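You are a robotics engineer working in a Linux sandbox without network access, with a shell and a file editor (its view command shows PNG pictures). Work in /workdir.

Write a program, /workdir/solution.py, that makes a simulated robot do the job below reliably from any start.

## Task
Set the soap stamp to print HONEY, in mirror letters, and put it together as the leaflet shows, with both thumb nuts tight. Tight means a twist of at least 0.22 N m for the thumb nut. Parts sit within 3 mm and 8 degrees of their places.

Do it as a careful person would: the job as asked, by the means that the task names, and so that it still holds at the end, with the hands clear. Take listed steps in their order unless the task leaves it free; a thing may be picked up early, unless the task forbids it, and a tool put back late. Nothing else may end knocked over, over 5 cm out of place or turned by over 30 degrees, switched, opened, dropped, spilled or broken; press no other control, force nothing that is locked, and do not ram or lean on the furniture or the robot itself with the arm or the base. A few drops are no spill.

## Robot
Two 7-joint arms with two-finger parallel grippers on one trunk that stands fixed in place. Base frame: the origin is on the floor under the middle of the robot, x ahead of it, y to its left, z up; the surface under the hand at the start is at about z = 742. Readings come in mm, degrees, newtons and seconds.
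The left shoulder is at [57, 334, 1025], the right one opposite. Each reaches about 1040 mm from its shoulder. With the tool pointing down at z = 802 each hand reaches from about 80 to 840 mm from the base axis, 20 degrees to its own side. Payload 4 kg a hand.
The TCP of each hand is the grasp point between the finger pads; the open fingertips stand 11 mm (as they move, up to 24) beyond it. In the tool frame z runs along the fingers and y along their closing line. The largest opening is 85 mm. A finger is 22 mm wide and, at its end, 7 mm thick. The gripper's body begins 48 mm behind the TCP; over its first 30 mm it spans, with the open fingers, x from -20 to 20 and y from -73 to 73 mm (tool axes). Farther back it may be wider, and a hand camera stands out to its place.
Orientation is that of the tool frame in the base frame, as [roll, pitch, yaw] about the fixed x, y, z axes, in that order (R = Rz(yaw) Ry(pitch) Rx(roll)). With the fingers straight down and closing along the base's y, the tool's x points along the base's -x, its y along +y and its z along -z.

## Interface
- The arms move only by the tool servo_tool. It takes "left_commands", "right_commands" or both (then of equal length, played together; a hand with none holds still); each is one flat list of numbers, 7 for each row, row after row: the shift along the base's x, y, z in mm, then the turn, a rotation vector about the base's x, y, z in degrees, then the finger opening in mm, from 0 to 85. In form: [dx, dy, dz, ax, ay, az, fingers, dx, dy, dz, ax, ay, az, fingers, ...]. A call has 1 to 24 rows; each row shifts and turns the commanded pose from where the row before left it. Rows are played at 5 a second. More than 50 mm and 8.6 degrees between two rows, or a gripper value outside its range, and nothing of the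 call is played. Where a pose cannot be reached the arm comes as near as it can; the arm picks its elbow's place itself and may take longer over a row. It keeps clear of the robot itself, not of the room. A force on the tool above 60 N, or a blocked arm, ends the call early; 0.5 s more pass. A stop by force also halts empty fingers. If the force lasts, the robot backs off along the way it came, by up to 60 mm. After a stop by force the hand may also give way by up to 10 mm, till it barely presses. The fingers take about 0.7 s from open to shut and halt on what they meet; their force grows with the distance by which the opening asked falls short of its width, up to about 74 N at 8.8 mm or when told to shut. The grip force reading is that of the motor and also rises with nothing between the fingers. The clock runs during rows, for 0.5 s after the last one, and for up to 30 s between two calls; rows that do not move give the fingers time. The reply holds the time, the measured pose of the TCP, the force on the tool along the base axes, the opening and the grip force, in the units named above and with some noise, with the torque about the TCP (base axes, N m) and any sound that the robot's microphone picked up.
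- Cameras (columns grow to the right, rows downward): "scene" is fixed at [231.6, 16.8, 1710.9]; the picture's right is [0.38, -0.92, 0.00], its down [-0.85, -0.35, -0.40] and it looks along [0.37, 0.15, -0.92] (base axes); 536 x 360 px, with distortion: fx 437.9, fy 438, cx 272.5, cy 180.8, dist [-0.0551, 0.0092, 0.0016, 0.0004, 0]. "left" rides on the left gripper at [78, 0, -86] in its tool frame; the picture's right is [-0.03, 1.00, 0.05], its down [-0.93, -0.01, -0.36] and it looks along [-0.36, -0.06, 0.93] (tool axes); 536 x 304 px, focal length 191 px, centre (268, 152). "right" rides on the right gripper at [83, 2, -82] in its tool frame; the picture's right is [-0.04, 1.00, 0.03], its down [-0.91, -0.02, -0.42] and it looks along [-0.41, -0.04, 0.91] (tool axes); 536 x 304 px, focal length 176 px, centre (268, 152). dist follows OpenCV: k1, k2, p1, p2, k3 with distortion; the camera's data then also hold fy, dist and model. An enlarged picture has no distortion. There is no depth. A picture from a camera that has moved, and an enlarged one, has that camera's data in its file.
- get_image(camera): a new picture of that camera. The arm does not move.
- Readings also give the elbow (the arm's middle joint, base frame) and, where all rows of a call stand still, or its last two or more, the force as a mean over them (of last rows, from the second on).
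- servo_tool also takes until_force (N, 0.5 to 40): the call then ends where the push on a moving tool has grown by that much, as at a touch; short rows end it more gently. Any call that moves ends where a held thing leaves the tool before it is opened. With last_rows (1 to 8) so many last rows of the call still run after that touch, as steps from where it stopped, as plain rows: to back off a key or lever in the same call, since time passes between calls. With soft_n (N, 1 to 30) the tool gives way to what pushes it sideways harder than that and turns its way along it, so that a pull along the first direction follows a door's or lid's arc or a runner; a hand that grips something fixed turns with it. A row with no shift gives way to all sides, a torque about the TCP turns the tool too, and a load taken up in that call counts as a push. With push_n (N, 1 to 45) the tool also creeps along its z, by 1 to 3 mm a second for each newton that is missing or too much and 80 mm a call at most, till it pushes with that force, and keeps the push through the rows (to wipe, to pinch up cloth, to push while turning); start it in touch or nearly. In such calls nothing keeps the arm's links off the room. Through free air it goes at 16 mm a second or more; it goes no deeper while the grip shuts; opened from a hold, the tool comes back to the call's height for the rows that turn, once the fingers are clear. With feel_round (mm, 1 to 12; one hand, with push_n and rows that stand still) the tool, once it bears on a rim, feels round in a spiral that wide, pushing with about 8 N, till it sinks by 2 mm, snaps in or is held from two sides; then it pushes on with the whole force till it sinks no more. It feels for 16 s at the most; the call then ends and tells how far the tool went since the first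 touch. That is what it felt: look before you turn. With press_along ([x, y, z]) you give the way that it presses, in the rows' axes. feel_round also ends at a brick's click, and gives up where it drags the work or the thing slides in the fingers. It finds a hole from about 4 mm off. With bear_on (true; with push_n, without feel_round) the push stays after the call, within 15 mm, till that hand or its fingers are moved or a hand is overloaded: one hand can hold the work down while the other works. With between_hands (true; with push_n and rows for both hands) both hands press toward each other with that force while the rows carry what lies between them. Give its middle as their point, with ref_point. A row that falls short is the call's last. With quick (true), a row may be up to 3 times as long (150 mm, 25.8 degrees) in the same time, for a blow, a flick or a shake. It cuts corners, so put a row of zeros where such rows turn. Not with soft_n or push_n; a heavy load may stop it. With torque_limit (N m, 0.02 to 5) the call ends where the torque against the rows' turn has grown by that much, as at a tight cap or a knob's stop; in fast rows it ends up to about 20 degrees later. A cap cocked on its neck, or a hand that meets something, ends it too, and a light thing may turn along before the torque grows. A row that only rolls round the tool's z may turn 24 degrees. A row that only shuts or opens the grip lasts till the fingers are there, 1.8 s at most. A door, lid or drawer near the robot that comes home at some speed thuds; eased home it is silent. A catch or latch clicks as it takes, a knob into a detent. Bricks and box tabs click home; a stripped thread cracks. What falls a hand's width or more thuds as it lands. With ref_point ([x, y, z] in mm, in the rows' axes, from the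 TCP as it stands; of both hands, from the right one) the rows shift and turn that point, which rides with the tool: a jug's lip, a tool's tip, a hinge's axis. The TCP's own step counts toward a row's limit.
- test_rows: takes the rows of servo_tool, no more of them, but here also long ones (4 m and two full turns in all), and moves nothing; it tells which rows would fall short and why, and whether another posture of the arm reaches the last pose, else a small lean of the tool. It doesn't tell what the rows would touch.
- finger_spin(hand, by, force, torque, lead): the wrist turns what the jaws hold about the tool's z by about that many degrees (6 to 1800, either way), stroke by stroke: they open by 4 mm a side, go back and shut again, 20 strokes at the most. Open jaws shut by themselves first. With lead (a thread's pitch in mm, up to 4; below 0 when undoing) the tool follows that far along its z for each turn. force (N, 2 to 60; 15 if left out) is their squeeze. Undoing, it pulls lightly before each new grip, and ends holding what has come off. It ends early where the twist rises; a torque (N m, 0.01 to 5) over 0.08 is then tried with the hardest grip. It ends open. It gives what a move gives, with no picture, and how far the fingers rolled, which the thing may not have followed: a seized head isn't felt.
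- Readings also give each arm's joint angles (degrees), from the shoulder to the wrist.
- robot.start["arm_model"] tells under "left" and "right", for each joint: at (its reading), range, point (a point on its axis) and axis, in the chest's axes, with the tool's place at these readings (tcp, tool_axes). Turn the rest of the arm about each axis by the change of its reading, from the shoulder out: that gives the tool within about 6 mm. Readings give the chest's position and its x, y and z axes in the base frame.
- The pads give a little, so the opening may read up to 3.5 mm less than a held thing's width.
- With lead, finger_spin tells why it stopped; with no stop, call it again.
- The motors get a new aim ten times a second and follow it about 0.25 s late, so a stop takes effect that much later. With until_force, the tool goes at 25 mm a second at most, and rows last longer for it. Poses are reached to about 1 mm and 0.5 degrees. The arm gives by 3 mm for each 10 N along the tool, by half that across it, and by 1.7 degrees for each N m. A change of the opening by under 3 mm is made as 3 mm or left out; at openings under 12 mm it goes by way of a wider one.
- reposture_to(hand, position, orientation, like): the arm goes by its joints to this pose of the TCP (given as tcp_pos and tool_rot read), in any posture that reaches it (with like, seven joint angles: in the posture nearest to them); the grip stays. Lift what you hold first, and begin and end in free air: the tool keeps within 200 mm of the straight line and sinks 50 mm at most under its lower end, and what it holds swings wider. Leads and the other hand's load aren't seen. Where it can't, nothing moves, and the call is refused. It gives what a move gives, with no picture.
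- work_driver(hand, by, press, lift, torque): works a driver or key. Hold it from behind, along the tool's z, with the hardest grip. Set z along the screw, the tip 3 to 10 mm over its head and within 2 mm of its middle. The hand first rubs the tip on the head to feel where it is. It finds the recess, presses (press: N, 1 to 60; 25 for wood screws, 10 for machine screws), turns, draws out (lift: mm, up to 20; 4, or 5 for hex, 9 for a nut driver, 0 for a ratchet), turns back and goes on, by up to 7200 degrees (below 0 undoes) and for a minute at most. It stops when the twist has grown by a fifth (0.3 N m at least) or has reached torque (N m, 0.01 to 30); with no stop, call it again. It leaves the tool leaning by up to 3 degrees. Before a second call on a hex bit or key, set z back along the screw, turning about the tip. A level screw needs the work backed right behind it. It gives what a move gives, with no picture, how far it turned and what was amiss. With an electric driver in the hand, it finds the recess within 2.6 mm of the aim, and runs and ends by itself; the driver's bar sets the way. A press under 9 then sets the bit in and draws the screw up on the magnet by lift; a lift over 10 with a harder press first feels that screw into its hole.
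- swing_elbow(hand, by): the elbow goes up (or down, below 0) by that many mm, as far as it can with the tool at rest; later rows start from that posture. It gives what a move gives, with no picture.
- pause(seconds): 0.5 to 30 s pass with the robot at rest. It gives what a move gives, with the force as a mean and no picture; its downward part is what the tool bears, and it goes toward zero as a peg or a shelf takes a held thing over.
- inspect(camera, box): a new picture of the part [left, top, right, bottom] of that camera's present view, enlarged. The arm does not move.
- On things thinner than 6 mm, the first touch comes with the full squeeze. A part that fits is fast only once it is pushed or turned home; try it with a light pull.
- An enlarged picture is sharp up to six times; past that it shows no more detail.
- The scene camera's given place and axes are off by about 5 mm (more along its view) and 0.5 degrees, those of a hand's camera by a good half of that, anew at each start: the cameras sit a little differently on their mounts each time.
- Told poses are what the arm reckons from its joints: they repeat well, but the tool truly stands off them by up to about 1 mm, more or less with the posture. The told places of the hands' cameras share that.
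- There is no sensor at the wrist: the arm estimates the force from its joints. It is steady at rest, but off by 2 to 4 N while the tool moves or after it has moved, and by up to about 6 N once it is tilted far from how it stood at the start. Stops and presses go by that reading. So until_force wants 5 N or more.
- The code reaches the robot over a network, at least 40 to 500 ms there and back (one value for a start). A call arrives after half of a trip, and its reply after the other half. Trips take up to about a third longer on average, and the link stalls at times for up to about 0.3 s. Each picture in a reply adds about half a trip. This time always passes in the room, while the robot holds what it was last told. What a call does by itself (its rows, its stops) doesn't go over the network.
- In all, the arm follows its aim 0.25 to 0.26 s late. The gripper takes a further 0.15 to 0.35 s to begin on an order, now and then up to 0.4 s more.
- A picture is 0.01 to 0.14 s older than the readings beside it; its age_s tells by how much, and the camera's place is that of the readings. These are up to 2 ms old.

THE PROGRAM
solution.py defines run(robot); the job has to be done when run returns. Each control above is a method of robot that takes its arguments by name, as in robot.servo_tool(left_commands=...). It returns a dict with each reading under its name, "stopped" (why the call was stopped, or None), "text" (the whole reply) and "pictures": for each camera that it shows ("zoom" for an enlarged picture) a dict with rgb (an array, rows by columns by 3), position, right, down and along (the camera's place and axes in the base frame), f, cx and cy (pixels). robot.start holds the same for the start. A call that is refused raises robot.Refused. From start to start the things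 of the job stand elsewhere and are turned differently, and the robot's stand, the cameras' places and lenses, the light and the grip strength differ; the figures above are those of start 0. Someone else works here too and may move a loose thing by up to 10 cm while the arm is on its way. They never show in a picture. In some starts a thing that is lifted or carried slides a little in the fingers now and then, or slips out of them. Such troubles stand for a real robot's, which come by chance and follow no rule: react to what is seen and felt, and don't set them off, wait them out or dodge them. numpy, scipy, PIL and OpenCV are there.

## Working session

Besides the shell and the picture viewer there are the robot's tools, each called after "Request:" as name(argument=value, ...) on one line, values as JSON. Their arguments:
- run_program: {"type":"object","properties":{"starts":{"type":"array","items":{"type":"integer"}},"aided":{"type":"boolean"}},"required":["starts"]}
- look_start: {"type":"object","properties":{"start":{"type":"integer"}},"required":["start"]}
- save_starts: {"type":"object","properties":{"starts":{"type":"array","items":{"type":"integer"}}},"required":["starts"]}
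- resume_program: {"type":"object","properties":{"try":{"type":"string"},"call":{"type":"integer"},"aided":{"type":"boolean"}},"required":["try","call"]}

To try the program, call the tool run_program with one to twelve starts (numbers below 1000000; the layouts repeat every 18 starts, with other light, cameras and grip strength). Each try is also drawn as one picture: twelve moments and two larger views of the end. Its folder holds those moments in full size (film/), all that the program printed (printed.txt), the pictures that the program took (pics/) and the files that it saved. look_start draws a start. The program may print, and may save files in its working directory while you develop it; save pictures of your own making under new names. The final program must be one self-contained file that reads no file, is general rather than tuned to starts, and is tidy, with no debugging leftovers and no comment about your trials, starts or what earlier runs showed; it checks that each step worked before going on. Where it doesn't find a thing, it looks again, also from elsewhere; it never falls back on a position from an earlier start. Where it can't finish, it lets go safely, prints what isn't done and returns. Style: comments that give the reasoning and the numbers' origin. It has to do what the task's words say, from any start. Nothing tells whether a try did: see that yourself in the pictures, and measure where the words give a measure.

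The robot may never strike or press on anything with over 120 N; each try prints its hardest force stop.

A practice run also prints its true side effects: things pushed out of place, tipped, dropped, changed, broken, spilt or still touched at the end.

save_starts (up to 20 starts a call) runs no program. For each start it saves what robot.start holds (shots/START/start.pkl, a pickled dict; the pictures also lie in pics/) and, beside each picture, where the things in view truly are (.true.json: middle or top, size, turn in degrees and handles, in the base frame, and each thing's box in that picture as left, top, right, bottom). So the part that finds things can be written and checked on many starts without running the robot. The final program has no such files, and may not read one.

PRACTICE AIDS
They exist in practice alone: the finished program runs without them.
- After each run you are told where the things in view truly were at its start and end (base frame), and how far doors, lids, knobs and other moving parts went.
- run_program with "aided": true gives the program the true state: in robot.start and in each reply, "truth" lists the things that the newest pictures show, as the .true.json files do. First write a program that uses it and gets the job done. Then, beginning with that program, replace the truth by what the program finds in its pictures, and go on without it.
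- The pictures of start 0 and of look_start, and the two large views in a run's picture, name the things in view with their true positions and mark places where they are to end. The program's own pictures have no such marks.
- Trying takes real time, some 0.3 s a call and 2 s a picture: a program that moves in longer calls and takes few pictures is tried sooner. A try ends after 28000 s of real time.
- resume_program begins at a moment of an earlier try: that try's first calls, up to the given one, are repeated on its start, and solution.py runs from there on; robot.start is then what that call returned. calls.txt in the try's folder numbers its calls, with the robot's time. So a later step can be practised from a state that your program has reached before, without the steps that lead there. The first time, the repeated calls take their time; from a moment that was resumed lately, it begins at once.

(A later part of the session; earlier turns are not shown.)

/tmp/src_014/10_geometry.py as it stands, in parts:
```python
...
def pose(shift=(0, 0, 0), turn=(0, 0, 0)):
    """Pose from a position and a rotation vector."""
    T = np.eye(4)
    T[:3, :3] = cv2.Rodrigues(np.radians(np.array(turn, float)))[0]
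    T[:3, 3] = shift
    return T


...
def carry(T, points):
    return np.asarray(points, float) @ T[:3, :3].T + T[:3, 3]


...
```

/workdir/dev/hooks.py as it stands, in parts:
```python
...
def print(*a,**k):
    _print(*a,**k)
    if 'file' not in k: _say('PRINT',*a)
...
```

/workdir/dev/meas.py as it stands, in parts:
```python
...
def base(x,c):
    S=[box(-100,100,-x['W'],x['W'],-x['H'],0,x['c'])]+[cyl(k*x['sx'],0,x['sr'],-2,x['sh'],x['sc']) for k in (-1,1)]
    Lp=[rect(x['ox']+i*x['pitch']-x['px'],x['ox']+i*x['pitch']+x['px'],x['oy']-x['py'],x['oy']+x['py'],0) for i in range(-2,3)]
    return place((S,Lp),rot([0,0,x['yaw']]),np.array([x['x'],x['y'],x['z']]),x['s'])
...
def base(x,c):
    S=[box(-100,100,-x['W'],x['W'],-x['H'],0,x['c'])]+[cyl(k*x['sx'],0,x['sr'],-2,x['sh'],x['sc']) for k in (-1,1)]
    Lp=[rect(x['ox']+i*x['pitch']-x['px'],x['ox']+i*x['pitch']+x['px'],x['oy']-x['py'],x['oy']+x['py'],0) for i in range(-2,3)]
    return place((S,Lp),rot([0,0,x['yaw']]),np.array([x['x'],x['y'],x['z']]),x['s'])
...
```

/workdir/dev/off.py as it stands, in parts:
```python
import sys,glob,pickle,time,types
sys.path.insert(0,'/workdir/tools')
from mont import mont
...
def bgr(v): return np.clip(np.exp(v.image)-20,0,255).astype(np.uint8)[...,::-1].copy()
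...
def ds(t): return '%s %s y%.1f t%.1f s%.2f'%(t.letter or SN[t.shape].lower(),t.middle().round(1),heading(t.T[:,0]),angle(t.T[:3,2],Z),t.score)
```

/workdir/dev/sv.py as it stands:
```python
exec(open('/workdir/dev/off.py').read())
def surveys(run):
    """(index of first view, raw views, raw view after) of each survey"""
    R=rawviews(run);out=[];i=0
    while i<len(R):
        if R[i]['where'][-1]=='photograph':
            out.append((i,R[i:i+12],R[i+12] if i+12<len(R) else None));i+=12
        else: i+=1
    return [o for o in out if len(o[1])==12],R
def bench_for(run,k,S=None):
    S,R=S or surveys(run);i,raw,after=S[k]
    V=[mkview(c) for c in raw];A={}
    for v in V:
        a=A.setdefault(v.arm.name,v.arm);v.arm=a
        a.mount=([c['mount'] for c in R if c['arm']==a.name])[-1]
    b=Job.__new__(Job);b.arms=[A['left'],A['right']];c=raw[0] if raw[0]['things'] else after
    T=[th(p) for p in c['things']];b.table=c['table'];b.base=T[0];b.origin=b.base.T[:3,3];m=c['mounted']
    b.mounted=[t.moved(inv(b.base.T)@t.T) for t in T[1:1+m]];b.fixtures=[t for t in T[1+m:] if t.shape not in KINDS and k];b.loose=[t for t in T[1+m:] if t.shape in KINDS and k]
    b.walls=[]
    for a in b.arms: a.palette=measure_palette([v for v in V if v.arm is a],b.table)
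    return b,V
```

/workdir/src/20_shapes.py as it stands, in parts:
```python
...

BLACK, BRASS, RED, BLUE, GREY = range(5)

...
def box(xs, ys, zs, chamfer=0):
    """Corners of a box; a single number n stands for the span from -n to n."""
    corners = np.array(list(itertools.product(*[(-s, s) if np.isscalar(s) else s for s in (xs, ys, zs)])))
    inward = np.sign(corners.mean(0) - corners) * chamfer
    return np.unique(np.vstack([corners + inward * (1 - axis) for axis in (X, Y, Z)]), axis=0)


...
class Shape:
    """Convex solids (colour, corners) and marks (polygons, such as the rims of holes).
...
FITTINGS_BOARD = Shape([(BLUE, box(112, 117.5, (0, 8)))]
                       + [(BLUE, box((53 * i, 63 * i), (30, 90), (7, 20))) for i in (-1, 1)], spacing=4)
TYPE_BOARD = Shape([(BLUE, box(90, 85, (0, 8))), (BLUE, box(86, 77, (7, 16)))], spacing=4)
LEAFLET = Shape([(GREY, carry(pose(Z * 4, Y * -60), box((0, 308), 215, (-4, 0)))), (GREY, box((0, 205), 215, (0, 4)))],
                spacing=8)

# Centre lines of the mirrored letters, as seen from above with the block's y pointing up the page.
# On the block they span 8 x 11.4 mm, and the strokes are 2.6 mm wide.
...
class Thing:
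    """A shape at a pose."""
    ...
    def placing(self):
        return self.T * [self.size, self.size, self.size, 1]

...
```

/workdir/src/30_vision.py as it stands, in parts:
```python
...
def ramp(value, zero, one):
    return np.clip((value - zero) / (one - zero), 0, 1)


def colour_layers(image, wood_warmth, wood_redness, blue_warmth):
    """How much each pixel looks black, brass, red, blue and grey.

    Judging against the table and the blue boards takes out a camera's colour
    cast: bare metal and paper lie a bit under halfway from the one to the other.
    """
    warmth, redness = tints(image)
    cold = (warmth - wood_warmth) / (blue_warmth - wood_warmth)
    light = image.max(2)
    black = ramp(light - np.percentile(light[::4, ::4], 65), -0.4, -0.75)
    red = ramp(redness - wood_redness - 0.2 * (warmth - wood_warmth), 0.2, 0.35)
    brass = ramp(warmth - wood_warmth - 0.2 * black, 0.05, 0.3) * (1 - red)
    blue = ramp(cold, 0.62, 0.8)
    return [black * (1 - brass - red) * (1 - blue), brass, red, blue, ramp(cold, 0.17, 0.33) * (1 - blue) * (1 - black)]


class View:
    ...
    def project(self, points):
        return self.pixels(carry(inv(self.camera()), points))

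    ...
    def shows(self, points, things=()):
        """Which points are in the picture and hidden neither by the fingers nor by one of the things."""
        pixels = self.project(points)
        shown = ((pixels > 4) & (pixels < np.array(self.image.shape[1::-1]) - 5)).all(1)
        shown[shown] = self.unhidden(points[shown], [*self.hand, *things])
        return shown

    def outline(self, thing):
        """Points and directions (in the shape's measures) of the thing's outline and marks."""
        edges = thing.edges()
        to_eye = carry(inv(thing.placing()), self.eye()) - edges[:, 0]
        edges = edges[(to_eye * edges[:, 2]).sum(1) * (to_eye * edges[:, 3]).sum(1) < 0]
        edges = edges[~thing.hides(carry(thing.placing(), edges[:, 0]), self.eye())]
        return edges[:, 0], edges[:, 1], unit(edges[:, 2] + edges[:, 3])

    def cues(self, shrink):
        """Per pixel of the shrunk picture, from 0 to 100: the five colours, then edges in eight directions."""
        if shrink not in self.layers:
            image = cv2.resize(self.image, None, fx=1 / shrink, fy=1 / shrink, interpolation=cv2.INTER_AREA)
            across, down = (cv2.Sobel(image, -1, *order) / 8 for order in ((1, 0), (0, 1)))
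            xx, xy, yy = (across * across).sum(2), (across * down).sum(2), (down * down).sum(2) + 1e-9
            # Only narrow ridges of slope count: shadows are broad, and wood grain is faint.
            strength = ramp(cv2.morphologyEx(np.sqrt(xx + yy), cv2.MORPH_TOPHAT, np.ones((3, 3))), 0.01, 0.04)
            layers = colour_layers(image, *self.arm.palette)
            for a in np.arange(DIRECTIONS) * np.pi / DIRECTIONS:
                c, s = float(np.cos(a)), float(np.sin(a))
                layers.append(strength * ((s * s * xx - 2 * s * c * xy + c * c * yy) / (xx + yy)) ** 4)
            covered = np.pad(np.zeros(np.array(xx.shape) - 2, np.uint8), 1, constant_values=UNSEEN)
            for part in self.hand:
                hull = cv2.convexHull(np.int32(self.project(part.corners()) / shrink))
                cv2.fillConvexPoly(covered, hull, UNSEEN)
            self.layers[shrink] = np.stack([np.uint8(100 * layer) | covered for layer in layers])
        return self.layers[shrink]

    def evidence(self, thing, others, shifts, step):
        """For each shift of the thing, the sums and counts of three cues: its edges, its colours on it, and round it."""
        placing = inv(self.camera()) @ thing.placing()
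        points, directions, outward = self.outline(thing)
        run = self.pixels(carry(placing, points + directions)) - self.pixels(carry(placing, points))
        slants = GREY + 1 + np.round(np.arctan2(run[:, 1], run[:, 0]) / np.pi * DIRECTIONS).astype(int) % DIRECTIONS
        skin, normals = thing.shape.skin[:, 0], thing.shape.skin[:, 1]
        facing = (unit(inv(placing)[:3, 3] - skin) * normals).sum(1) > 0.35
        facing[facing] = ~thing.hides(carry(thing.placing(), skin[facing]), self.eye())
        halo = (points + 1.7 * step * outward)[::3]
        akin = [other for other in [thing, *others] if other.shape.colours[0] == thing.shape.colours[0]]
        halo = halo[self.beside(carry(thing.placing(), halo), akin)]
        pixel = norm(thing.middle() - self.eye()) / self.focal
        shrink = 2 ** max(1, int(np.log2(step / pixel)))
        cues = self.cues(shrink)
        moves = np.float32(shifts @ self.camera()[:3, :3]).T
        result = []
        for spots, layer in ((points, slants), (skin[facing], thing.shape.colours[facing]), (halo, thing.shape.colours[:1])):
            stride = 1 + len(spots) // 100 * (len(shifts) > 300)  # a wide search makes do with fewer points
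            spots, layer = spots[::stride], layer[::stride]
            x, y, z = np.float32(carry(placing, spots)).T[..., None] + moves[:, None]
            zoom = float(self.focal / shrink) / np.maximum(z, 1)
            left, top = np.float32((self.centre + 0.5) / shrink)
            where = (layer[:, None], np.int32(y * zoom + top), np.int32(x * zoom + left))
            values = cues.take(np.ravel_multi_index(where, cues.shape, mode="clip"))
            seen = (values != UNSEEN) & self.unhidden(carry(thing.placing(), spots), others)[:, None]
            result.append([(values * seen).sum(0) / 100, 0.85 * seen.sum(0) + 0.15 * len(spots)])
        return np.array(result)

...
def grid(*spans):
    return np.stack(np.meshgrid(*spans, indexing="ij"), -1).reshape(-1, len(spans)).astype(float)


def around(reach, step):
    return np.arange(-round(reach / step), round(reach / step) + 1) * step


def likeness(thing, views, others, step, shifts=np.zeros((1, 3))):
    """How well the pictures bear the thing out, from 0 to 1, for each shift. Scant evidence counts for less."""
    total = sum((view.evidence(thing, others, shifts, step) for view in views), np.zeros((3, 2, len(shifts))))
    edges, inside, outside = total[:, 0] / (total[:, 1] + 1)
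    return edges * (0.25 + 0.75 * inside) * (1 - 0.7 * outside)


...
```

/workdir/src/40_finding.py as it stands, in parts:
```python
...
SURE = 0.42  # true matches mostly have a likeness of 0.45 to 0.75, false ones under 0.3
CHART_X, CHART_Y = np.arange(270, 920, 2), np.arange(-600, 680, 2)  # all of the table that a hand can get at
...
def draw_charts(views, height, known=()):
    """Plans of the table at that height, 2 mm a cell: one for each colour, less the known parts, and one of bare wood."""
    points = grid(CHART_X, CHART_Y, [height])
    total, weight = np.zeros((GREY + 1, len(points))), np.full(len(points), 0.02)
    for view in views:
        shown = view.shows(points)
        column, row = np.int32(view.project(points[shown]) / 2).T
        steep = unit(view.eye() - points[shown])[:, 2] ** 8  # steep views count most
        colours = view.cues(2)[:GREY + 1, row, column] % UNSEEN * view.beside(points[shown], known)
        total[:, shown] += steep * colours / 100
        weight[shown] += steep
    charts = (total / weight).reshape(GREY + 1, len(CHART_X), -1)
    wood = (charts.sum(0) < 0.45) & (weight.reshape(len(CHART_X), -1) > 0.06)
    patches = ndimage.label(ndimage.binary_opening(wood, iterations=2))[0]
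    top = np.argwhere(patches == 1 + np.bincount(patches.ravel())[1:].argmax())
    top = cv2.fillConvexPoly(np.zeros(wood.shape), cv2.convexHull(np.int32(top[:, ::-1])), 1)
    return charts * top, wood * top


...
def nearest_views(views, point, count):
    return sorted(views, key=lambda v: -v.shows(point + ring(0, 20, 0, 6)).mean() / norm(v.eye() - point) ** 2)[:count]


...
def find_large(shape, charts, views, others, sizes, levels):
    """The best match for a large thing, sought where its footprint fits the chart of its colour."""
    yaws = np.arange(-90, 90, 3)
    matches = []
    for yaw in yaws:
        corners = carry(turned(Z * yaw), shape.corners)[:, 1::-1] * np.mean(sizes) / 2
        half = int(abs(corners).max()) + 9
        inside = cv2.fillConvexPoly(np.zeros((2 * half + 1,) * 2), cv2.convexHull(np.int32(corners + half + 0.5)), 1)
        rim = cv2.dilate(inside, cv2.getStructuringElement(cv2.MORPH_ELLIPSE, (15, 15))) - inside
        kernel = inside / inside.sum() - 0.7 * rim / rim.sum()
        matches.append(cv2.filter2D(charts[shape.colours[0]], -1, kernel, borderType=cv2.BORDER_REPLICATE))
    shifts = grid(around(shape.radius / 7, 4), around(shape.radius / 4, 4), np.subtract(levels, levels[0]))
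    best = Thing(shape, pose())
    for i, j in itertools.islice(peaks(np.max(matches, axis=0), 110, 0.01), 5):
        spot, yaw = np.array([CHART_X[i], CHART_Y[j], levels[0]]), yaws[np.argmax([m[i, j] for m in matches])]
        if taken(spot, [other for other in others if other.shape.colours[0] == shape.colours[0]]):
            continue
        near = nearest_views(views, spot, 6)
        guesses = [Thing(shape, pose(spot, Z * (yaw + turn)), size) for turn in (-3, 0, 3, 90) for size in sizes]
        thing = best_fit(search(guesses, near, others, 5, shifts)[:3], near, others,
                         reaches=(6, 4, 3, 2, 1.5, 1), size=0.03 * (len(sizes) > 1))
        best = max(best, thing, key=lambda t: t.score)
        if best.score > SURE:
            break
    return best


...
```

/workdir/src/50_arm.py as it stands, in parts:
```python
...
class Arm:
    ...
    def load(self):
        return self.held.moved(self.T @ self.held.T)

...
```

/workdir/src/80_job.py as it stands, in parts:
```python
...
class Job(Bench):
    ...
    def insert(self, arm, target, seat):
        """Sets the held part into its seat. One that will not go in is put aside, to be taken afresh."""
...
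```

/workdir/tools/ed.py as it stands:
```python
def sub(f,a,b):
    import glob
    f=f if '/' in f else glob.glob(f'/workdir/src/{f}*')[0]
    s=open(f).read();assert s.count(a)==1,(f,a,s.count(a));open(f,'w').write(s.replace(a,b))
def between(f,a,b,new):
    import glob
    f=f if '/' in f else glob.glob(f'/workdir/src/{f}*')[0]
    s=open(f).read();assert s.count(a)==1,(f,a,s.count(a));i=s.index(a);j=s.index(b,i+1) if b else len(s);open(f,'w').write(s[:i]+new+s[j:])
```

View /workdir/pics/w6.png

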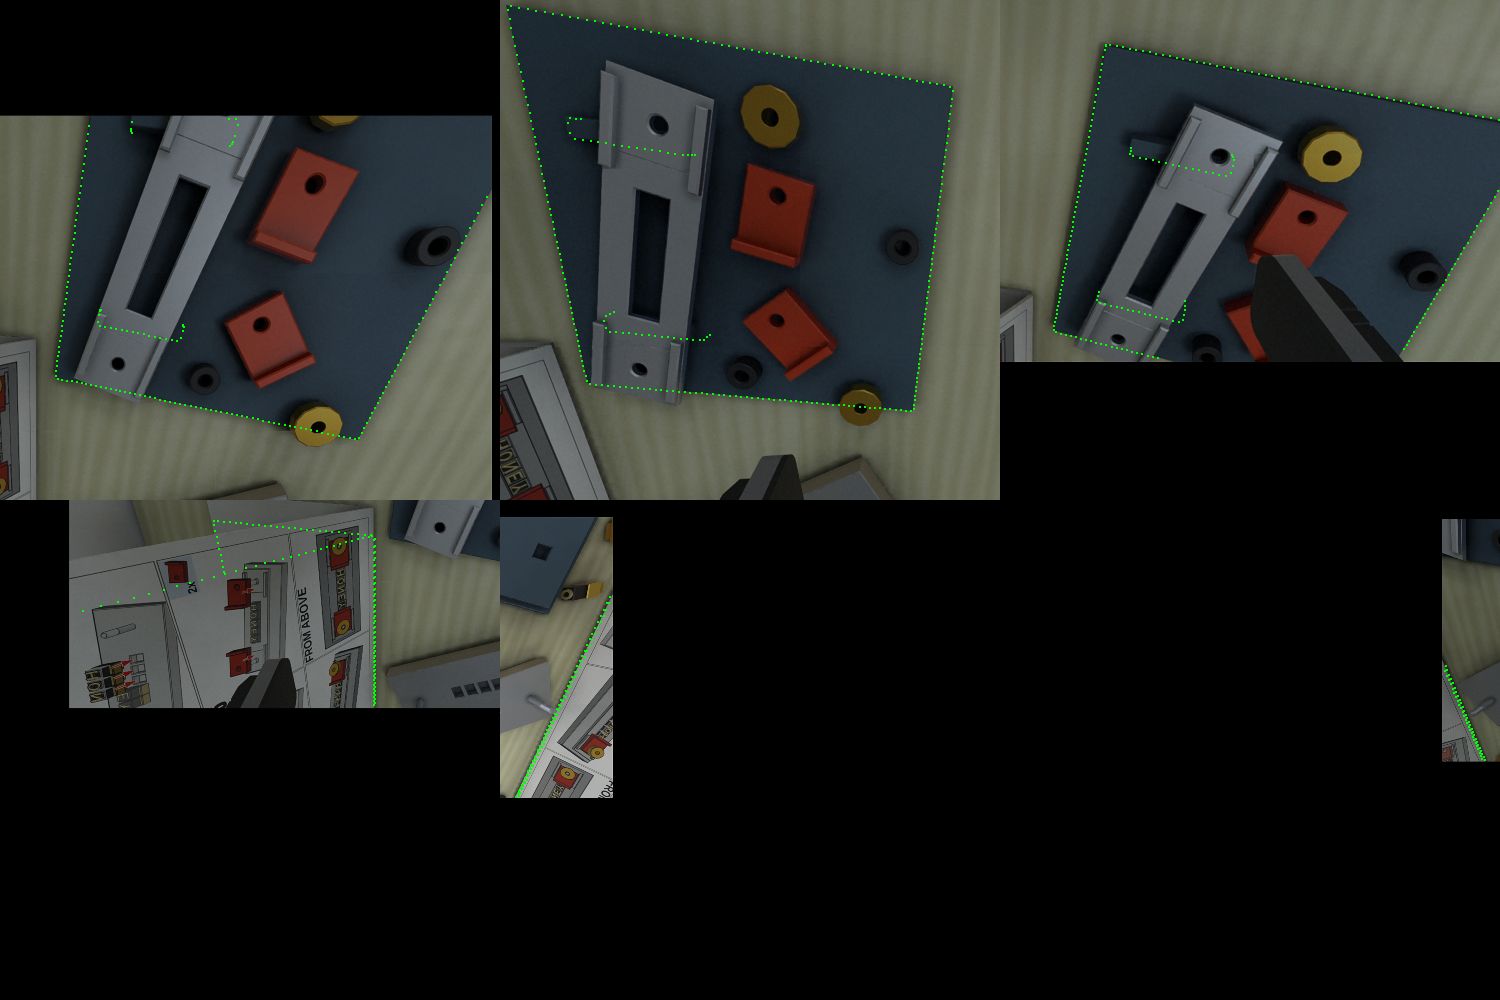

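```bash
cd /workdir && python - <<'E'
import sys;sys.path.insert(0,'/workdir/tools')
from ed import *
sub('40','shifts = grid(around(shape.radius / 7, 4), around(shape.radius / 4, 4),','shifts = grid(*[around(shape.radius / 4, 4)] * 2,')
sub('40','near = nearest_views(views, spot, 6)','near = nearest_views(views, spot, max(6, int(shape.radius / 23)))')
E
cat > dev/w7.py <<'E'
exec(open('/workdir/dev/sv.py').read())
for run in sys.argv[1:]:
  S=surveys(run)
  for k in range(3):
    b,V=bench_for(run,k,S);ch,_=draw_charts(V,b.table+16);t=time.time()
    lf=find_large(LEAFLET,ch,V,[b.base],1+around(.125,.025),[b.table]);t=time.time()-t
    tb=find_large(TYPE_BOARD,ch,V,[b.base],[b.base.size],[b.table])
    fb=find_large(FITTINGS_BOARD,ch,V,[b.base,tb],.95+around(.15,.03),[b.table])
    print(run,k,lf.T[:3,3],'%.3f %.2f %.0fs'%(lf.size,lf.score,t),'|',ds(tb),'|',ds(fb),'%.3f'%fb.size)
E
(python dev/w7.py 014_start1 014_start13 > /tmp/a.txt 2>&1 &) ; python dev/w7.py 014_start0 014_start2; sleep 8; cat /tmp/a.txt
```

```text
014_start0 0 [751.09 193.95 744.27] 0.923 0.26 18s | type_board [593.3 376.8 745.8] y79.7 t0.0 s0.45 | fittings_board [ 578.3 -130.   751. ] y72.7 t0.0 s0.32 0.867
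014_start0 1 [749.16 183.61 745.6 ] 0.876 0.22 16s | type_board [593.4 377.4 745.9] y79.7 t0.0 s0.47 | fittings_board [ 578.3 -129.9  751.4] y72.7 t0.0 s0.49 0.866
014_start0 2 [751.2  193.74 745.3 ] 0.923 0.26 16s | type_board [593.  376.9 745.6] y79.7 t0.0 s0.40 | fittings_board [ 578.2 -129.9  751.1] y72.7 t0.0 s0.50 0.866
014_start2 0 [793.28  28.51 733.69] 1.030 0.24 16s | type_board [617.8 258.9 738.4] y80.0 t0.0 s0.46 | fittings_board [ 600.8 -211.6  741.4] y94.5 t0.0 s0.38 0.885
014_start2 1 [793.13  33.88 733.55] 1.004 0.20 16s | type_board [618.6 258.9 737.3] y80.0 t0.0 s0.47 | fittings_board [ 600.4 -212.   741.3] y94.5 t0.0 s0.47 0.885
014_start2 2 [793.44  28.49 733.66] 1.030 0.25 16s | type_board [617.8 259.5 738.1] y80.1 t0.0 s0.42 | fittings_board [ 600.8 -212.   741.1] y94.5 t0.0 s0.48 0.886
```

```bash
cd /workdir && sleep 20; cat /tmp/a.txt; cat > dev/w8.py <<'E'
exec(open('/workdir/dev/sv.py').read())
b,V=bench_for('014_start0',1);lf=Thing(LEAFLET,pose([751.1,193.9,744.3],Z*-11.4),.923)
ims=[]
for v in V:
    im=bgr(v);p=carry(lf.placing(),v.outline(lf)[0])
    for u in v.project(p[v.shows(p)]).astype(int): cv2.circle(im,tuple(u.tolist()),5,(0,255,0),-1)
    ims.append(cv2.resize(im,(400,227),interpolation=cv2.INTER_AREA))
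cv2.imwrite('/workdir/pics/w8.png',np.vstack([np.hstack(ims[k:k+4]) for k in(0,4,8)]))
E
python dev/w8.py
```

```text
014_start1 0 [805.56  39.88 752.1 ] 0.909 0.21 17s | type_board [670.1 263.3 756.2] y79.1 t0.0 s0.48 | fittings_board [ 631.  -240.6  758. ] y-9.6 t0.0 s0.23 0.967
014_start1 1 [805.1   27.24 749.21] 0.966 0.21 16s | type_board [670.  262.2 756.4] y78.9 t0.0 s0.50 | fittings_board [ 631.4 -240.6  757.7] y-9.6 t0.0 s0.28 0.969
014_start1 2 [805.29  26.9  750.1 ] 0.967 0.25 17s | type_board [670.3 262.4 754.4] y79.0 t0.0 s0.41 | fittings_board [ 641.7 -243.   758.9] y80.3 t0.0 s0.32 1.011
014_start13 0 [871.08 -65.31 743.12] 0.935 0.23 16s | type_board [695.7 140.2 747.2] y69.5 t0.0 s0.60 | fittings_board [ 650.  -325.8  748.8] y-88.9 t0.0 s0.32 0.954
014_start13 1 [870.92 -65.3  742.81] 0.935 0.23 17s | type_board [695.6 140.7 747.2] y69.5 t0.0 s0.49 | fittings_board [ 649.9 -325.8  749.4] y-89.0 t0.0 s0.37 0.952
014_start13 2 [871.56 -65.36 742.13] 0.934 0.21 16s | type_board [695.9 139.7 746.8] y69.5 t0.0 s0.60 | fittings_board [ 649.5 -325.9  749.9] y-89.0 t0.0 s0.29 0.951
```

View /workdir/pics/w8.png

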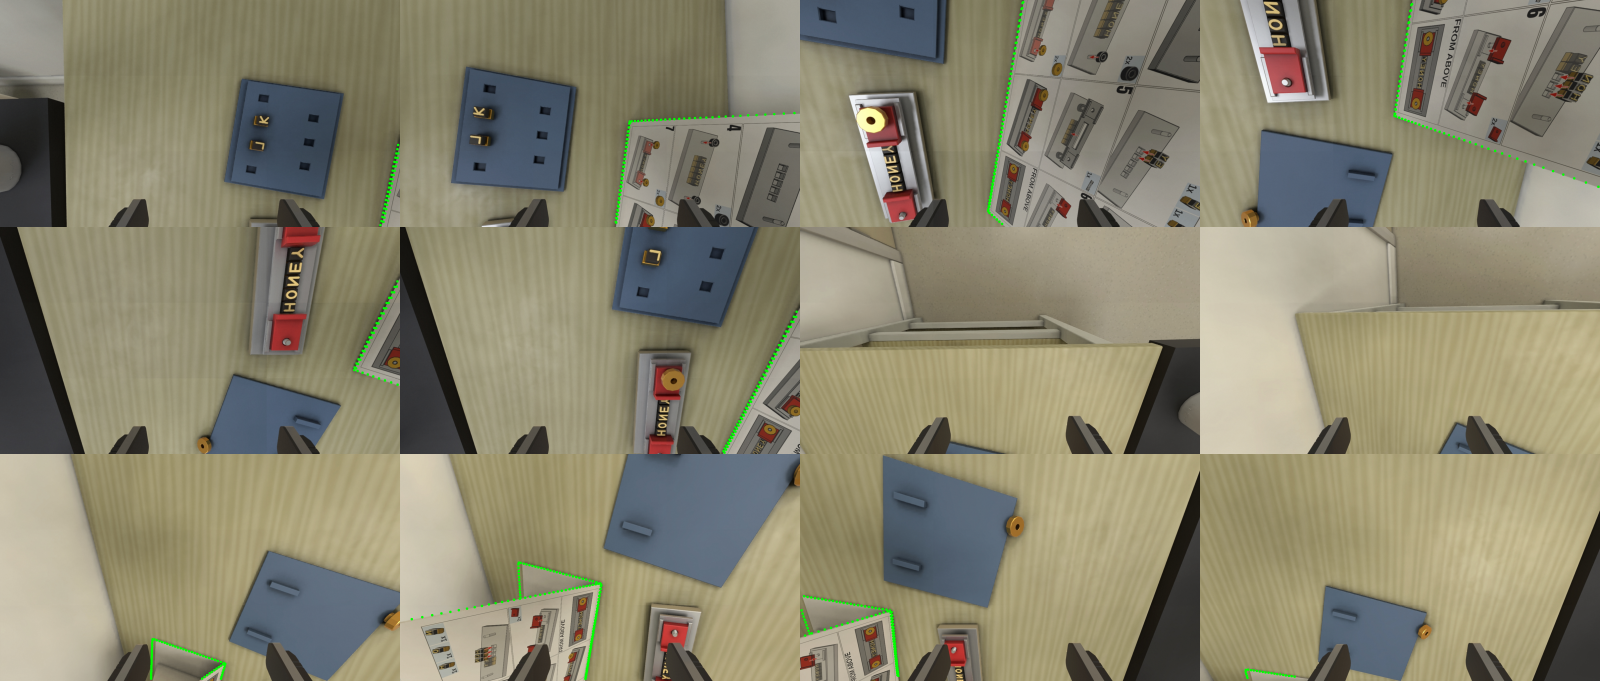

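```bash
cd /workdir && cat > dev/w9.py <<'E'
exec(open('/workdir/dev/sv.py').read())
b,V=bench_for('014_start1',0);ch,_=draw_charts(V,b.table+16)
def show(t,n):
    near=nearest_views(V,t.T[:3,3],n)
    for step in (5,3,2):
        e=sum(v.evidence(t,[b.base],np.zeros((1,3)),step) for v in near);print('  ',step,(e[:,0]/(e[:,1]+1)).ravel(),end='')
    print()
show(Thing(FITTINGS_BOARD,pose([641.6,-242.4,749],Z*-99.6),1.014),7)
show(Thing(FITTINGS_BOARD,pose([631,-240.6,749],Z*-9.6),.967),7)
show(Thing(LEAFLET,pose([805.3,27,749],Z*-3.2),.967),11)
show(Thing(LEAFLET,pose([805.5,39.9,752],Z*-3.2),.909),11)
_s=search
def search(g,*a):
    r=_s(g,*a);print('from',ds(g[0]));[print('   ',ds(t),'%.3f'%t.size,likeness(t,*a[:3])) for t in r[:4]];return r
find_large(FITTINGS_BOARD,ch,V,[b.base],.95+around(.15,.03),[b.table])
find_large(LEAFLET,ch,V,[b.base],1+around(.125,.025),[b.table])
E
python dev/w9.py
```

```text
   5 [0.52 0.53 0.  ]   3 [0.48 0.55 0.  ]   2 [0.45 0.55 0.  ]
   5 [0.44 0.51 0.23]   3 [0.41 0.52 0.22]   2 [0.4  0.52 0.21]
   5 [0.49 0.23 0.01]   3 [0.51 0.23 0.  ]   2 [0.45 0.23 0.  ]
   5 [0.49 0.25 0.03]   3 [0.48 0.25 0.03]   2 [0.43 0.25 0.03]
from fittings_board [654. 258. 757.] y-12.0 t0.0 s0.00
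    fittings_board [670.  262.  757.3] y-12.0 t0.0 s0.00 0.830 [0.46]
    fittings_board [670.  262.  757.3] y-9.0 t0.0 s0.00 0.830 [0.43]
    fittings_board [670. 262. 757.] y-12.0 t0.0 s0.00 0.800 [0.4]
    fittings_board [670. 262. 757.] y-9.0 t0.0 s0.00 0.800 [0.37]
from fittings_board [ 598. -236.  757.] y-15.0 t0.0 s0.00
    fittings_board [ 634.  -240.   758.8] y-9.0 t0.0 s0.00 0.980 [0.21]
    fittings_board [ 618.  -252.   757.6] y-9.0 t0.0 s0.00 0.860 [0.21]
    fittings_board [ 618.  -248.   757.9] y-9.0 t0.0 s0.00 0.890 [0.21]
    fittings_board [ 614.  -256.   757.3] y-9.0 t0.0 s0.00 0.830 [0.21]
from fittings_board [ 726. -260.  757.] y-12.0 t0.0 s0.00
    fittings_board [ 686.  -248.   758.8] y-9.0 t0.0 s0.00 0.980 [0.12]
    fittings_board [ 718.  -272.   757.3] y-9.0 t0.0 s0.00 0.830 [0.12]
    fittings_board [ 690.  -252.   759.1] y81.0 t0.0 s0.00 1.010 [0.12]
    fittings_board [ 702. -272.  757.] y-9.0 t0.0 s0.00 0.800 [0.11]
from fittings_board [764. 256. 757.] y-93.0 t0.0 s0.00
    fittings_board [724. 252. 757.] y0.0 t0.0 s0.00 0.800 [0.12]
    fittings_board [724.  260.  757.3] y0.0 t0.0 s0.00 0.830 [0.11]
    fittings_board [736.  256.  757.3] y-93.0 t0.0 s0.00 0.830 [0.11]
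    fittings_board [728.  256.  757.6] y-93.0 t0.0 s0.00 0.860 [0.11]
from fittings_board [704. 356. 757.] y-15.0 t0.0 s0.00
    fittings_board [680.  316.  757.3] y-9.0 t0.0 s0.00 0.830 [0.17]
    fittings_board [684.  324.  757.3] y-12.0 t0.0 s0.00 0.830 [0.16]
    fittings_board [680. 316. 757.] y78.0 t0.0 s0.00 0.800 [0.16]
    fittings_board [684. 344. 757.] y-9.0 t0.0 s0.00 0.800 [0.13]
from leaflet [889.2  14.6 867.4] y-6.0 t0.0 s0.00
    leaflet [900.1  35.2 870.8] y-3.0 t0.0 s0.00 0.900 [0.23]
    leaflet [897.6  39.3 867.4] y-3.0 t0.0 s0.00 0.875 [0.23]
    leaflet [902.7  27.  874.2] y-3.0 t0.0 s0.00 0.925 [0.22]
    leaflet [905.2  22.9 877.6] y-3.0 t0.0 s0.00 0.950 [0.22]
from leaflet [ 649.2 -125.4  867.4] y-6.0 t0.0 s0.00
    leaflet [649.6 -67.5 894.5] y-6.0 t0.0 s0.00 1.075 [0.06]
    leaflet [ 637.9 -106.7  884.4] y-6.0 t0.0 s0.00 1.000 [0.06]
    leaflet [647.  -63.2 891.1] y-6.0 t0.0 s0.00 1.050 [0.06]
    leaflet [652.1 -67.8 897.9] y-6.0 t0.0 s0.00 1.100 [0.06]
from leaflet [743.7 106.7 867.4] y-72.0 t0.0 s0.00
    leaflet [824.6  32.7 881. ] y-66.0 t0.0 s0.00 0.975 [0.06]
    leaflet [828.8  23.3 894.5] y-66.0 t0.0 s0.00 1.075 [0.06]
    leaflet [829.9  21.  897.9] y-66.0 t0.0 s0.00 1.100 [0.06]
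    leaflet [830.9  18.7 901.3] y-66.0 t0.0 s0.00 1.125 [0.06]
from leaflet [778.5 -40.1 867.4] y66.0 t0.0 s0.00
    leaflet [687.9 -80.3 887.7] y159.0 t0.0 s0.00 1.025 [0.05]
    leaflet [ 656.7 -137.6  897.9] y159.0 t0.0 s0.00 1.100 [0.05]
    leaflet [ 638.3 -144.7  901.3] y159.0 t0.0 s0.00 1.125 [0.05]
    leaflet [ 671.1 -110.5  894.5] y159.0 t0.0 s0.00 1.075 [0.05]
from leaflet [724.6  -5.7 867.4] y-78.0 t0.0 s0.00
    leaflet [757.7   8.7 867.4] y-72.0 t0.0 s0.00 0.875 [0.08]
    leaflet [780.1   9.4 877.6] y-72.0 t0.0 s0.00 0.950 [0.06]
    leaflet [758.5   2.3 870.8] y-72.0 t0.0 s0.00 0.900 [0.07]
    leaflet [776.9   3.  881. ] y-72.0 t0.0 s0.00 0.975 [0.07]
```

```bash
cd /workdir && python - <<'E'
import sys;sys.path.insert(0,'/workdir/tools')
from ed import *
sub('20','BLACK, BRASS, RED, BLUE, GREY = range(5)','COLOURS = 6\nBLACK, BRASS, RED, BLUE, GREY, NOT_WOOD = range(COLOURS)')
between('20','LEAFLET = Shape(','# Centre lines','''LEAFLET = Shape([(NOT_WOOD, carry(pose(Z * 4, Y * -60), box((0, 308), 215, (-4, 0)))),
                 (None, box((2, 205), 212, (0, 2)))], spacing=8)


''')
sub('30','''    return [black * (1 - brass - red) * (1 - blue), brass, red, blue, ramp(cold, 0.17, 0.33) * (1 - blue) * (1 - black)]
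''','''    grey = ramp(cold, 0.17, 0.33) * (1 - blue) * (1 - black)
    layers = [black * (1 - brass - red) * (1 - blue), brass, red, blue, grey]
    return layers + [np.minimum(sum(layers), 1)]
''')
sub('30','looks black, brass, red, blue and grey.','looks black, brass, red, blue, grey, and any of these.')
sub('30','the five colours, then','the colours, then')
sub('30','slants = GREY + 1 +','slants = COLOURS +')
sub('40','np.zeros((GREY + 1, len(points)))','np.zeros((COLOURS, len(points)))')
sub('40','[:GREY + 1, row','[:COLOURS, row')
sub('40','''reshape(GREY + 1, len(CHART_X), -1)
    wood = (charts.sum(0) < 0.45)''','''reshape(COLOURS, len(CHART_X), -1)
    charts[BLUE] = ndimage.grey_closing(charts[BLUE], 35)  # the boards go on under what lies on them
    wood = (charts[NOT_WOOD] < 0.45)''')
sub('40','''        if best.score > SURE:
''','''        if best.score > (SURE if shape.radius < 150 else 0.25):  # nothing else is as large as those
''')
E
(python dev/w7.py 014_start1 014_start13 > /tmp/a.txt 2>&1 &) ; python dev/w7.py 014_start0 014_start2; sleep 8; cat /tmp/a.txt
```

```text
014_start0 0 [ 472.32 -199.11  739.79] 0.871 0.10 14s | type_board [593.3 376.8 745.8] y79.7 t0.0 s0.45 | fittings_board [ 578.3 -130.   751. ] y72.7 t0.0 s0.32 0.867
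014_start0 1 [ 476.6  -200.56  740.79] 0.874 0.09 15s | type_board [593.4 377.4 745.9] y79.7 t0.0 s0.47 | fittings_board [ 578.3 -129.9  751.4] y72.7 t0.0 s0.49 0.866
014_start0 2 [ 501.04 -208.01  739.28] 0.886 0.10 16s | type_board [593.  376.9 745.6] y79.7 t0.0 s0.40 | fittings_board [ 578.2 -129.9  751.1] y72.7 t0.0 s0.50 0.866
014_start2 0 [ 491.15 -138.69  742.27] 0.869 0.11 15s | type_board [617.8 258.9 738.4] y80.0 t0.0 s0.46 | fittings_board [ 600.8 -211.6  741.4] y94.5 t0.0 s0.38 0.885
014_start2 1 [ 489.39 -132.07  734.25] 0.888 0.12 15s | type_board [618.6 258.9 737.3] y80.0 t0.0 s0.47 | fittings_board [ 600.4 -212.   741.3] y94.5 t0.0 s0.47 0.885
014_start2 2 [ 525.01 -318.27  730.7 ] 0.891 0.14 15s | type_board [617.8 259.5 738.1] y80.1 t0.0 s0.42 | fittings_board [ 600.8 -212.   741.1] y94.5 t0.0 s0.48 0.886
014_start1 0 [ 532.09 -160.88  756.93] 0.855 0.10 15s | type_board [670.1 263.3 756.2] y79.1 t0.0 s0.48 | fittings_board [ 641.6 -242.4  757.9] y80.4 t0.0 s0.32 1.014
014_start1 1 [ 540.31 -122.21  750.9 ] 1.020 0.11 16s | type_board [670.  262.2 756.4] y78.9 t0.0 s0.50 | fittings_board [ 642.  -242.5  757.7] y80.4 t0.0 s0.34 1.015
014_start1 2 [ 531.88 -171.18  758.55] 0.880 0.10 16s | type_board [670.3 262.4 754.4] y79.0 t0.0 s0.41 | fittings_board [ 641.7 -243.   758.8] y80.3 t0.0 s0.32 1.011
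014_start13 0 [870.69 -65.26 742.02] 0.934 0.28 4s | type_board [695.7 140.2 747.2] y69.5 t0.0 s0.60 | fittings_board [ 650.  -325.8  748.8] y-88.9 t0.0 s0.32 0.954
014_start13 1 [870.71 -65.27 741.84] 0.934 0.28 4s | type_board [695.6 140.7 747.2] y69.5 t0.0 s0.49 | fittings_board [ 649.9 -325.8  749.4] y-89.0 t0.0 s0.37 0.952
014_start13 2 [871.44 -65.38 741.37] 0.934 0.26 4s | type_board [695.9 139.7 746.8] y69.5 t0.0 s0.60 | fittings_board [ 649.5 -325.9  749.9] y-89.0 t0.0 s0.29 0.951
```

```bash
cd /workdir && python - <<'E'
import sys;sys.path.insert(0,'/workdir/tools')
from ed import *
sub('40','''    yaws = np.arange(-90, 90, 3)
    matches = []
''','''    chart = charts[GREY if shape is LEAFLET else shape.colours[0]]
    yaws, matches = np.arange(-90, 90, 3), []
''')
sub('40','cv2.filter2D(charts[shape.colours[0]], -1','cv2.filter2D(chart, -1')
E
(python dev/w7.py 014_start1 014_start13 > /tmp/a.txt 2>&1 &) ; python dev/w7.py 014_start0 014_start2 | cut -c1-70; sleep 8; cat /tmp/a.txt | cut -c1-70
```

```text
014_start0 0 [750.   189.55 742.97] 0.902 0.26 4s | type_board [593.3 
014_start0 1 [751.24 193.5  742.16] 0.924 0.24 14s | type_board [593.4
014_start0 2 [751.12 193.95 743.02] 0.923 0.28 4s | type_board [593.  
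014_start2 0 [793.18  28.48 733.83] 1.029 0.29 4s | type_board [617.8 
014_start2 1 [792.9   28.42 734.13] 1.031 0.27 4s | type_board [618.6 
014_start2 2 [793.43  28.33 733.22] 1.029 0.28 4s | type_board [617.8 
```

```bash
cd /workdir && cat /tmp/a.txt | cut -c1-70; ls runs/014_start0 runs/014_start0/film; ls runs/014_start0/pics | wc -l; du -sh runs/014_start0; python - <<'E'
import pickle,numpy as np
st,L=pickle.load(open('/workdir/runs/014_start0/rec.pkl','rb'))
print(str(st['truth'])[:900])
for n,name,k,r in L:
    if 668<=n<=673 or 814<=n<=829: print(n,name,r['t'],r['left_tcp_pos'],r['left_tool_rot'],r['left_joint angles'][6],r['left_gripper_width'],r['left_torque'],[(t.get('centre') or t.get('middle'),t.get('yaw')) for t in r.get('truth',[]) if 'nut' in t['name']][:1])
E
```

```text
runs/014_start0:
calls.txt
film
film.png
log.txt
pics
printed.txt
rec.pkl
solution.py
views.pkl

runs/014_start0/film:
00_0s.png
01_57s.png
02_90s.png
03_181s.png
04_257s.png
05_397s.png
06_545s.png
07_839s.png
08_981s.png
09_1218s.png
10_1423s.png
11_1745s.png
1736
210M	runs/014_start0
[{'name': 'stamp base', 'centre': [576.0, 135.0, 772.0], 'size': [203.0, 81.0, 61.0], 'yaw': -91.0, 'tilt': 0, 'foot_top_z': [742.0, 803.0]}, {'name': 'brass letter h block', 'centre': [680.0, 387.0, 768.0], 'size': [14.0, 22.0, 36.0], 'yaw': 153.0, 'tilt': 0, 'foot_top_z': [750.0, 785.0]}, {'name': 'brass letter o block', 'centre': [626.0, 330.0, 768.0], 'size': [14.0, 22.0, 36.0], 'yaw': 80.0, 'tilt': 0, 'foot_top_z': [750.0, 785.0]}, {'name': 'brass letter n block', 'centre': [538.0, 326.0, 768.0], 'size': [14.0, 22.0, 36.0], 'yaw': 80.0, 'tilt': 0, 'foot_top_z': [750.0, 785.0]}, {'name': 'brass letter e block', 'centre': [508.0, 254.0, 759.0], 'size': [14.0, 22.0, 36.0], 'yaw': 68.0, 'tilt': 0, 'foot_top_z':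 [742.0, 777.0]}, {'name': 'brass letter y block', 'centre': [553.0, 254.0, 759.0], 'size': [14.0, 22.0, 36.0], 'yaw': 101.0, 'tilt': 0, 'foot_top_z': [742.0, 777.0]}, {'name': 'w
668 servo_tool 784.8 [576.3, 209.6, 834.1] [-180.0, -0.2, -30.7] 2.6 37.2 [0.28, 0.14, -0.03] [([576.0, 210.0, 811.0], -151.0)]
669 servo_tool 785.6 [575.7, 210.6, 834.3] [-180.0, -0.2, -30.7] 2.7 37.2 [0.23, 0.07, 0.01] [([576.0, 210.0, 811.0], -151.0)]
670 servo_tool 786.5 [577.0, 210.2, 833.4] [-179.7, 0.2, -30.2] 2.0 37.2 [0.17, -0.07, -0.05] [([576.0, 210.0, 811.0], -151.0)]
671 servo_tool 787.4 [576.1, 209.6, 834.7] [-180.0, -0.3, -30.7] 2.7 37.2 [0.17, -0.03, 0.01] [([576.0, 210.0, 811.0], -151.0)]
672 finger_spin 838.8 [576.3, 209.3, 833.5] [179.1, 0.0, 149.2] 163.2 44.9 [0.13, 0.02, -0.11] [([576.0, 210.0, 808.0], -151.0)]
673 servo_tool 840.9 [576.0, 209.3, 832.5] [179.3, -0.1, 118.9] 175.2 37.9 [0.06, 0.0, -0.13] [([576.0, 210.0, 808.0], -151.0)]
814 servo_tool 977.1 [576.2, 209.2, 851.9] [-179.9, 0.4, -30.8] 3.5 37.2 [0.3, -0.12, 0.01] [([576.0, 210.0, 808.0], -151.0)]
815 servo_tool 979.0 [576.3, 209.7, 839.2] [179.8, -0.1, -30.8] 3.4 37.2 [0.2, -0.12, -0.11] [([576.0, 210.0, 808.0], -151.0)]
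816 servo_tool 980.7 [576.5, 208.5, 832.0] [-179.8, -0.4, -30.3] 2.4 37.2 [0.24, -0.01, -0.08] [([576.0, 210.0, 808.0], -151.0)]
817 servo_tool 981.5 [576.2, 209.4, 831.8] [179.8, -0.1, -30.7] 3.3 37.2 [0.23, -0.05, -0.11] [([576.0, 210.0, 808.0], -151.0)]
818 finger_spin 1032.1 [576.3, 210.1, 829.8] [-179.9, 0.6, 149.3] 163.5 44.9 [0.31, 0.08, -0.09] [([576.0, 210.0, 806.0], -151.0)]
819 servo_tool 1037.6 [576.4, 209.9, 830.0] [-180.0, -0.2, -30.5] 12.6 37.9 [0.11, 0.2, -0.07] [([576.0, 210.0, 806.0], -151.0)]
820 servo_tool 1038.5 [576.3, 209.7, 830.1] [-180.0, -0.2, -30.7] 12.8 37.9 [0.08, 0.19, -0.07] [([576.0, 210.0, 806.0], -151.0)]
821 servo_tool 1039.3 [576.3, 209.7, 830.0] [-180.0, -0.2, -30.7] 12.8 37.9 [0.08, 0.2, -0.08] [([576.0, 210.0, 806.0], -151.0)]
822 servo_tool 1040.2 [576.3, 209.7, 830.0] [-180.0, -0.2, -30.7] 12.8 37.9 [0.1, 0.2, -0.07] [([576.0, 210.0, 806.0], -151.0)]
823 servo_tool 1041.0 [576.6, 208.9, 828.9] [179.9, 0.3, -30.7] 12.6 37.9 [0.0, 0.26, -0.04] [([576.0, 210.0, 806.0], -151.0)]
824 finger_spin 1092.2 [575.2, 209.8, 827.6] [179.4, 0.2, 149.4] 163.6 44.9 [0.24, -0.11, 0.08] [([576.0, 210.0, 803.0], -151.0)]
825 servo_tool 1097.6 [575.9, 209.7, 827.9] [-180.0, -0.2, -31.0] 13.9 37.9 [0.29, -0.01, -0.17] [([576.0, 210.0, 803.0], -151.0)]
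826 servo_tool 1098.5 [575.7, 209.8, 827.8] [-180.0, -0.2, -31.1] 14.1 37.9 [0.29, -0.04, -0.16] [([576.0, 210.0, 803.0], -151.0)]
827 servo_tool 1099.3 [576.1, 208.9, 826.5] [180.0, -0.2, -30.6] 13.6 37.9 [0.18, -0.07, -0.14] [([576.0, 210.0, 803.0], -151.0)]
828 finger_spin 1127.8 [575.8, 210.0, 826.3] [179.5, -0.1, -10.8] -2.1 45.1 [0.33, 0.17, -0.13] [([576.0, 210.0, 802.0], -20.0)]
829 servo_tool 1129.2 [575.6, 210.1, 866.9] [179.5, -0.2, -10.8] -2.2 37.2 [0.19, 0.14, -0.1] [([576.0, 210.0, 802.0], -20.0)]
```

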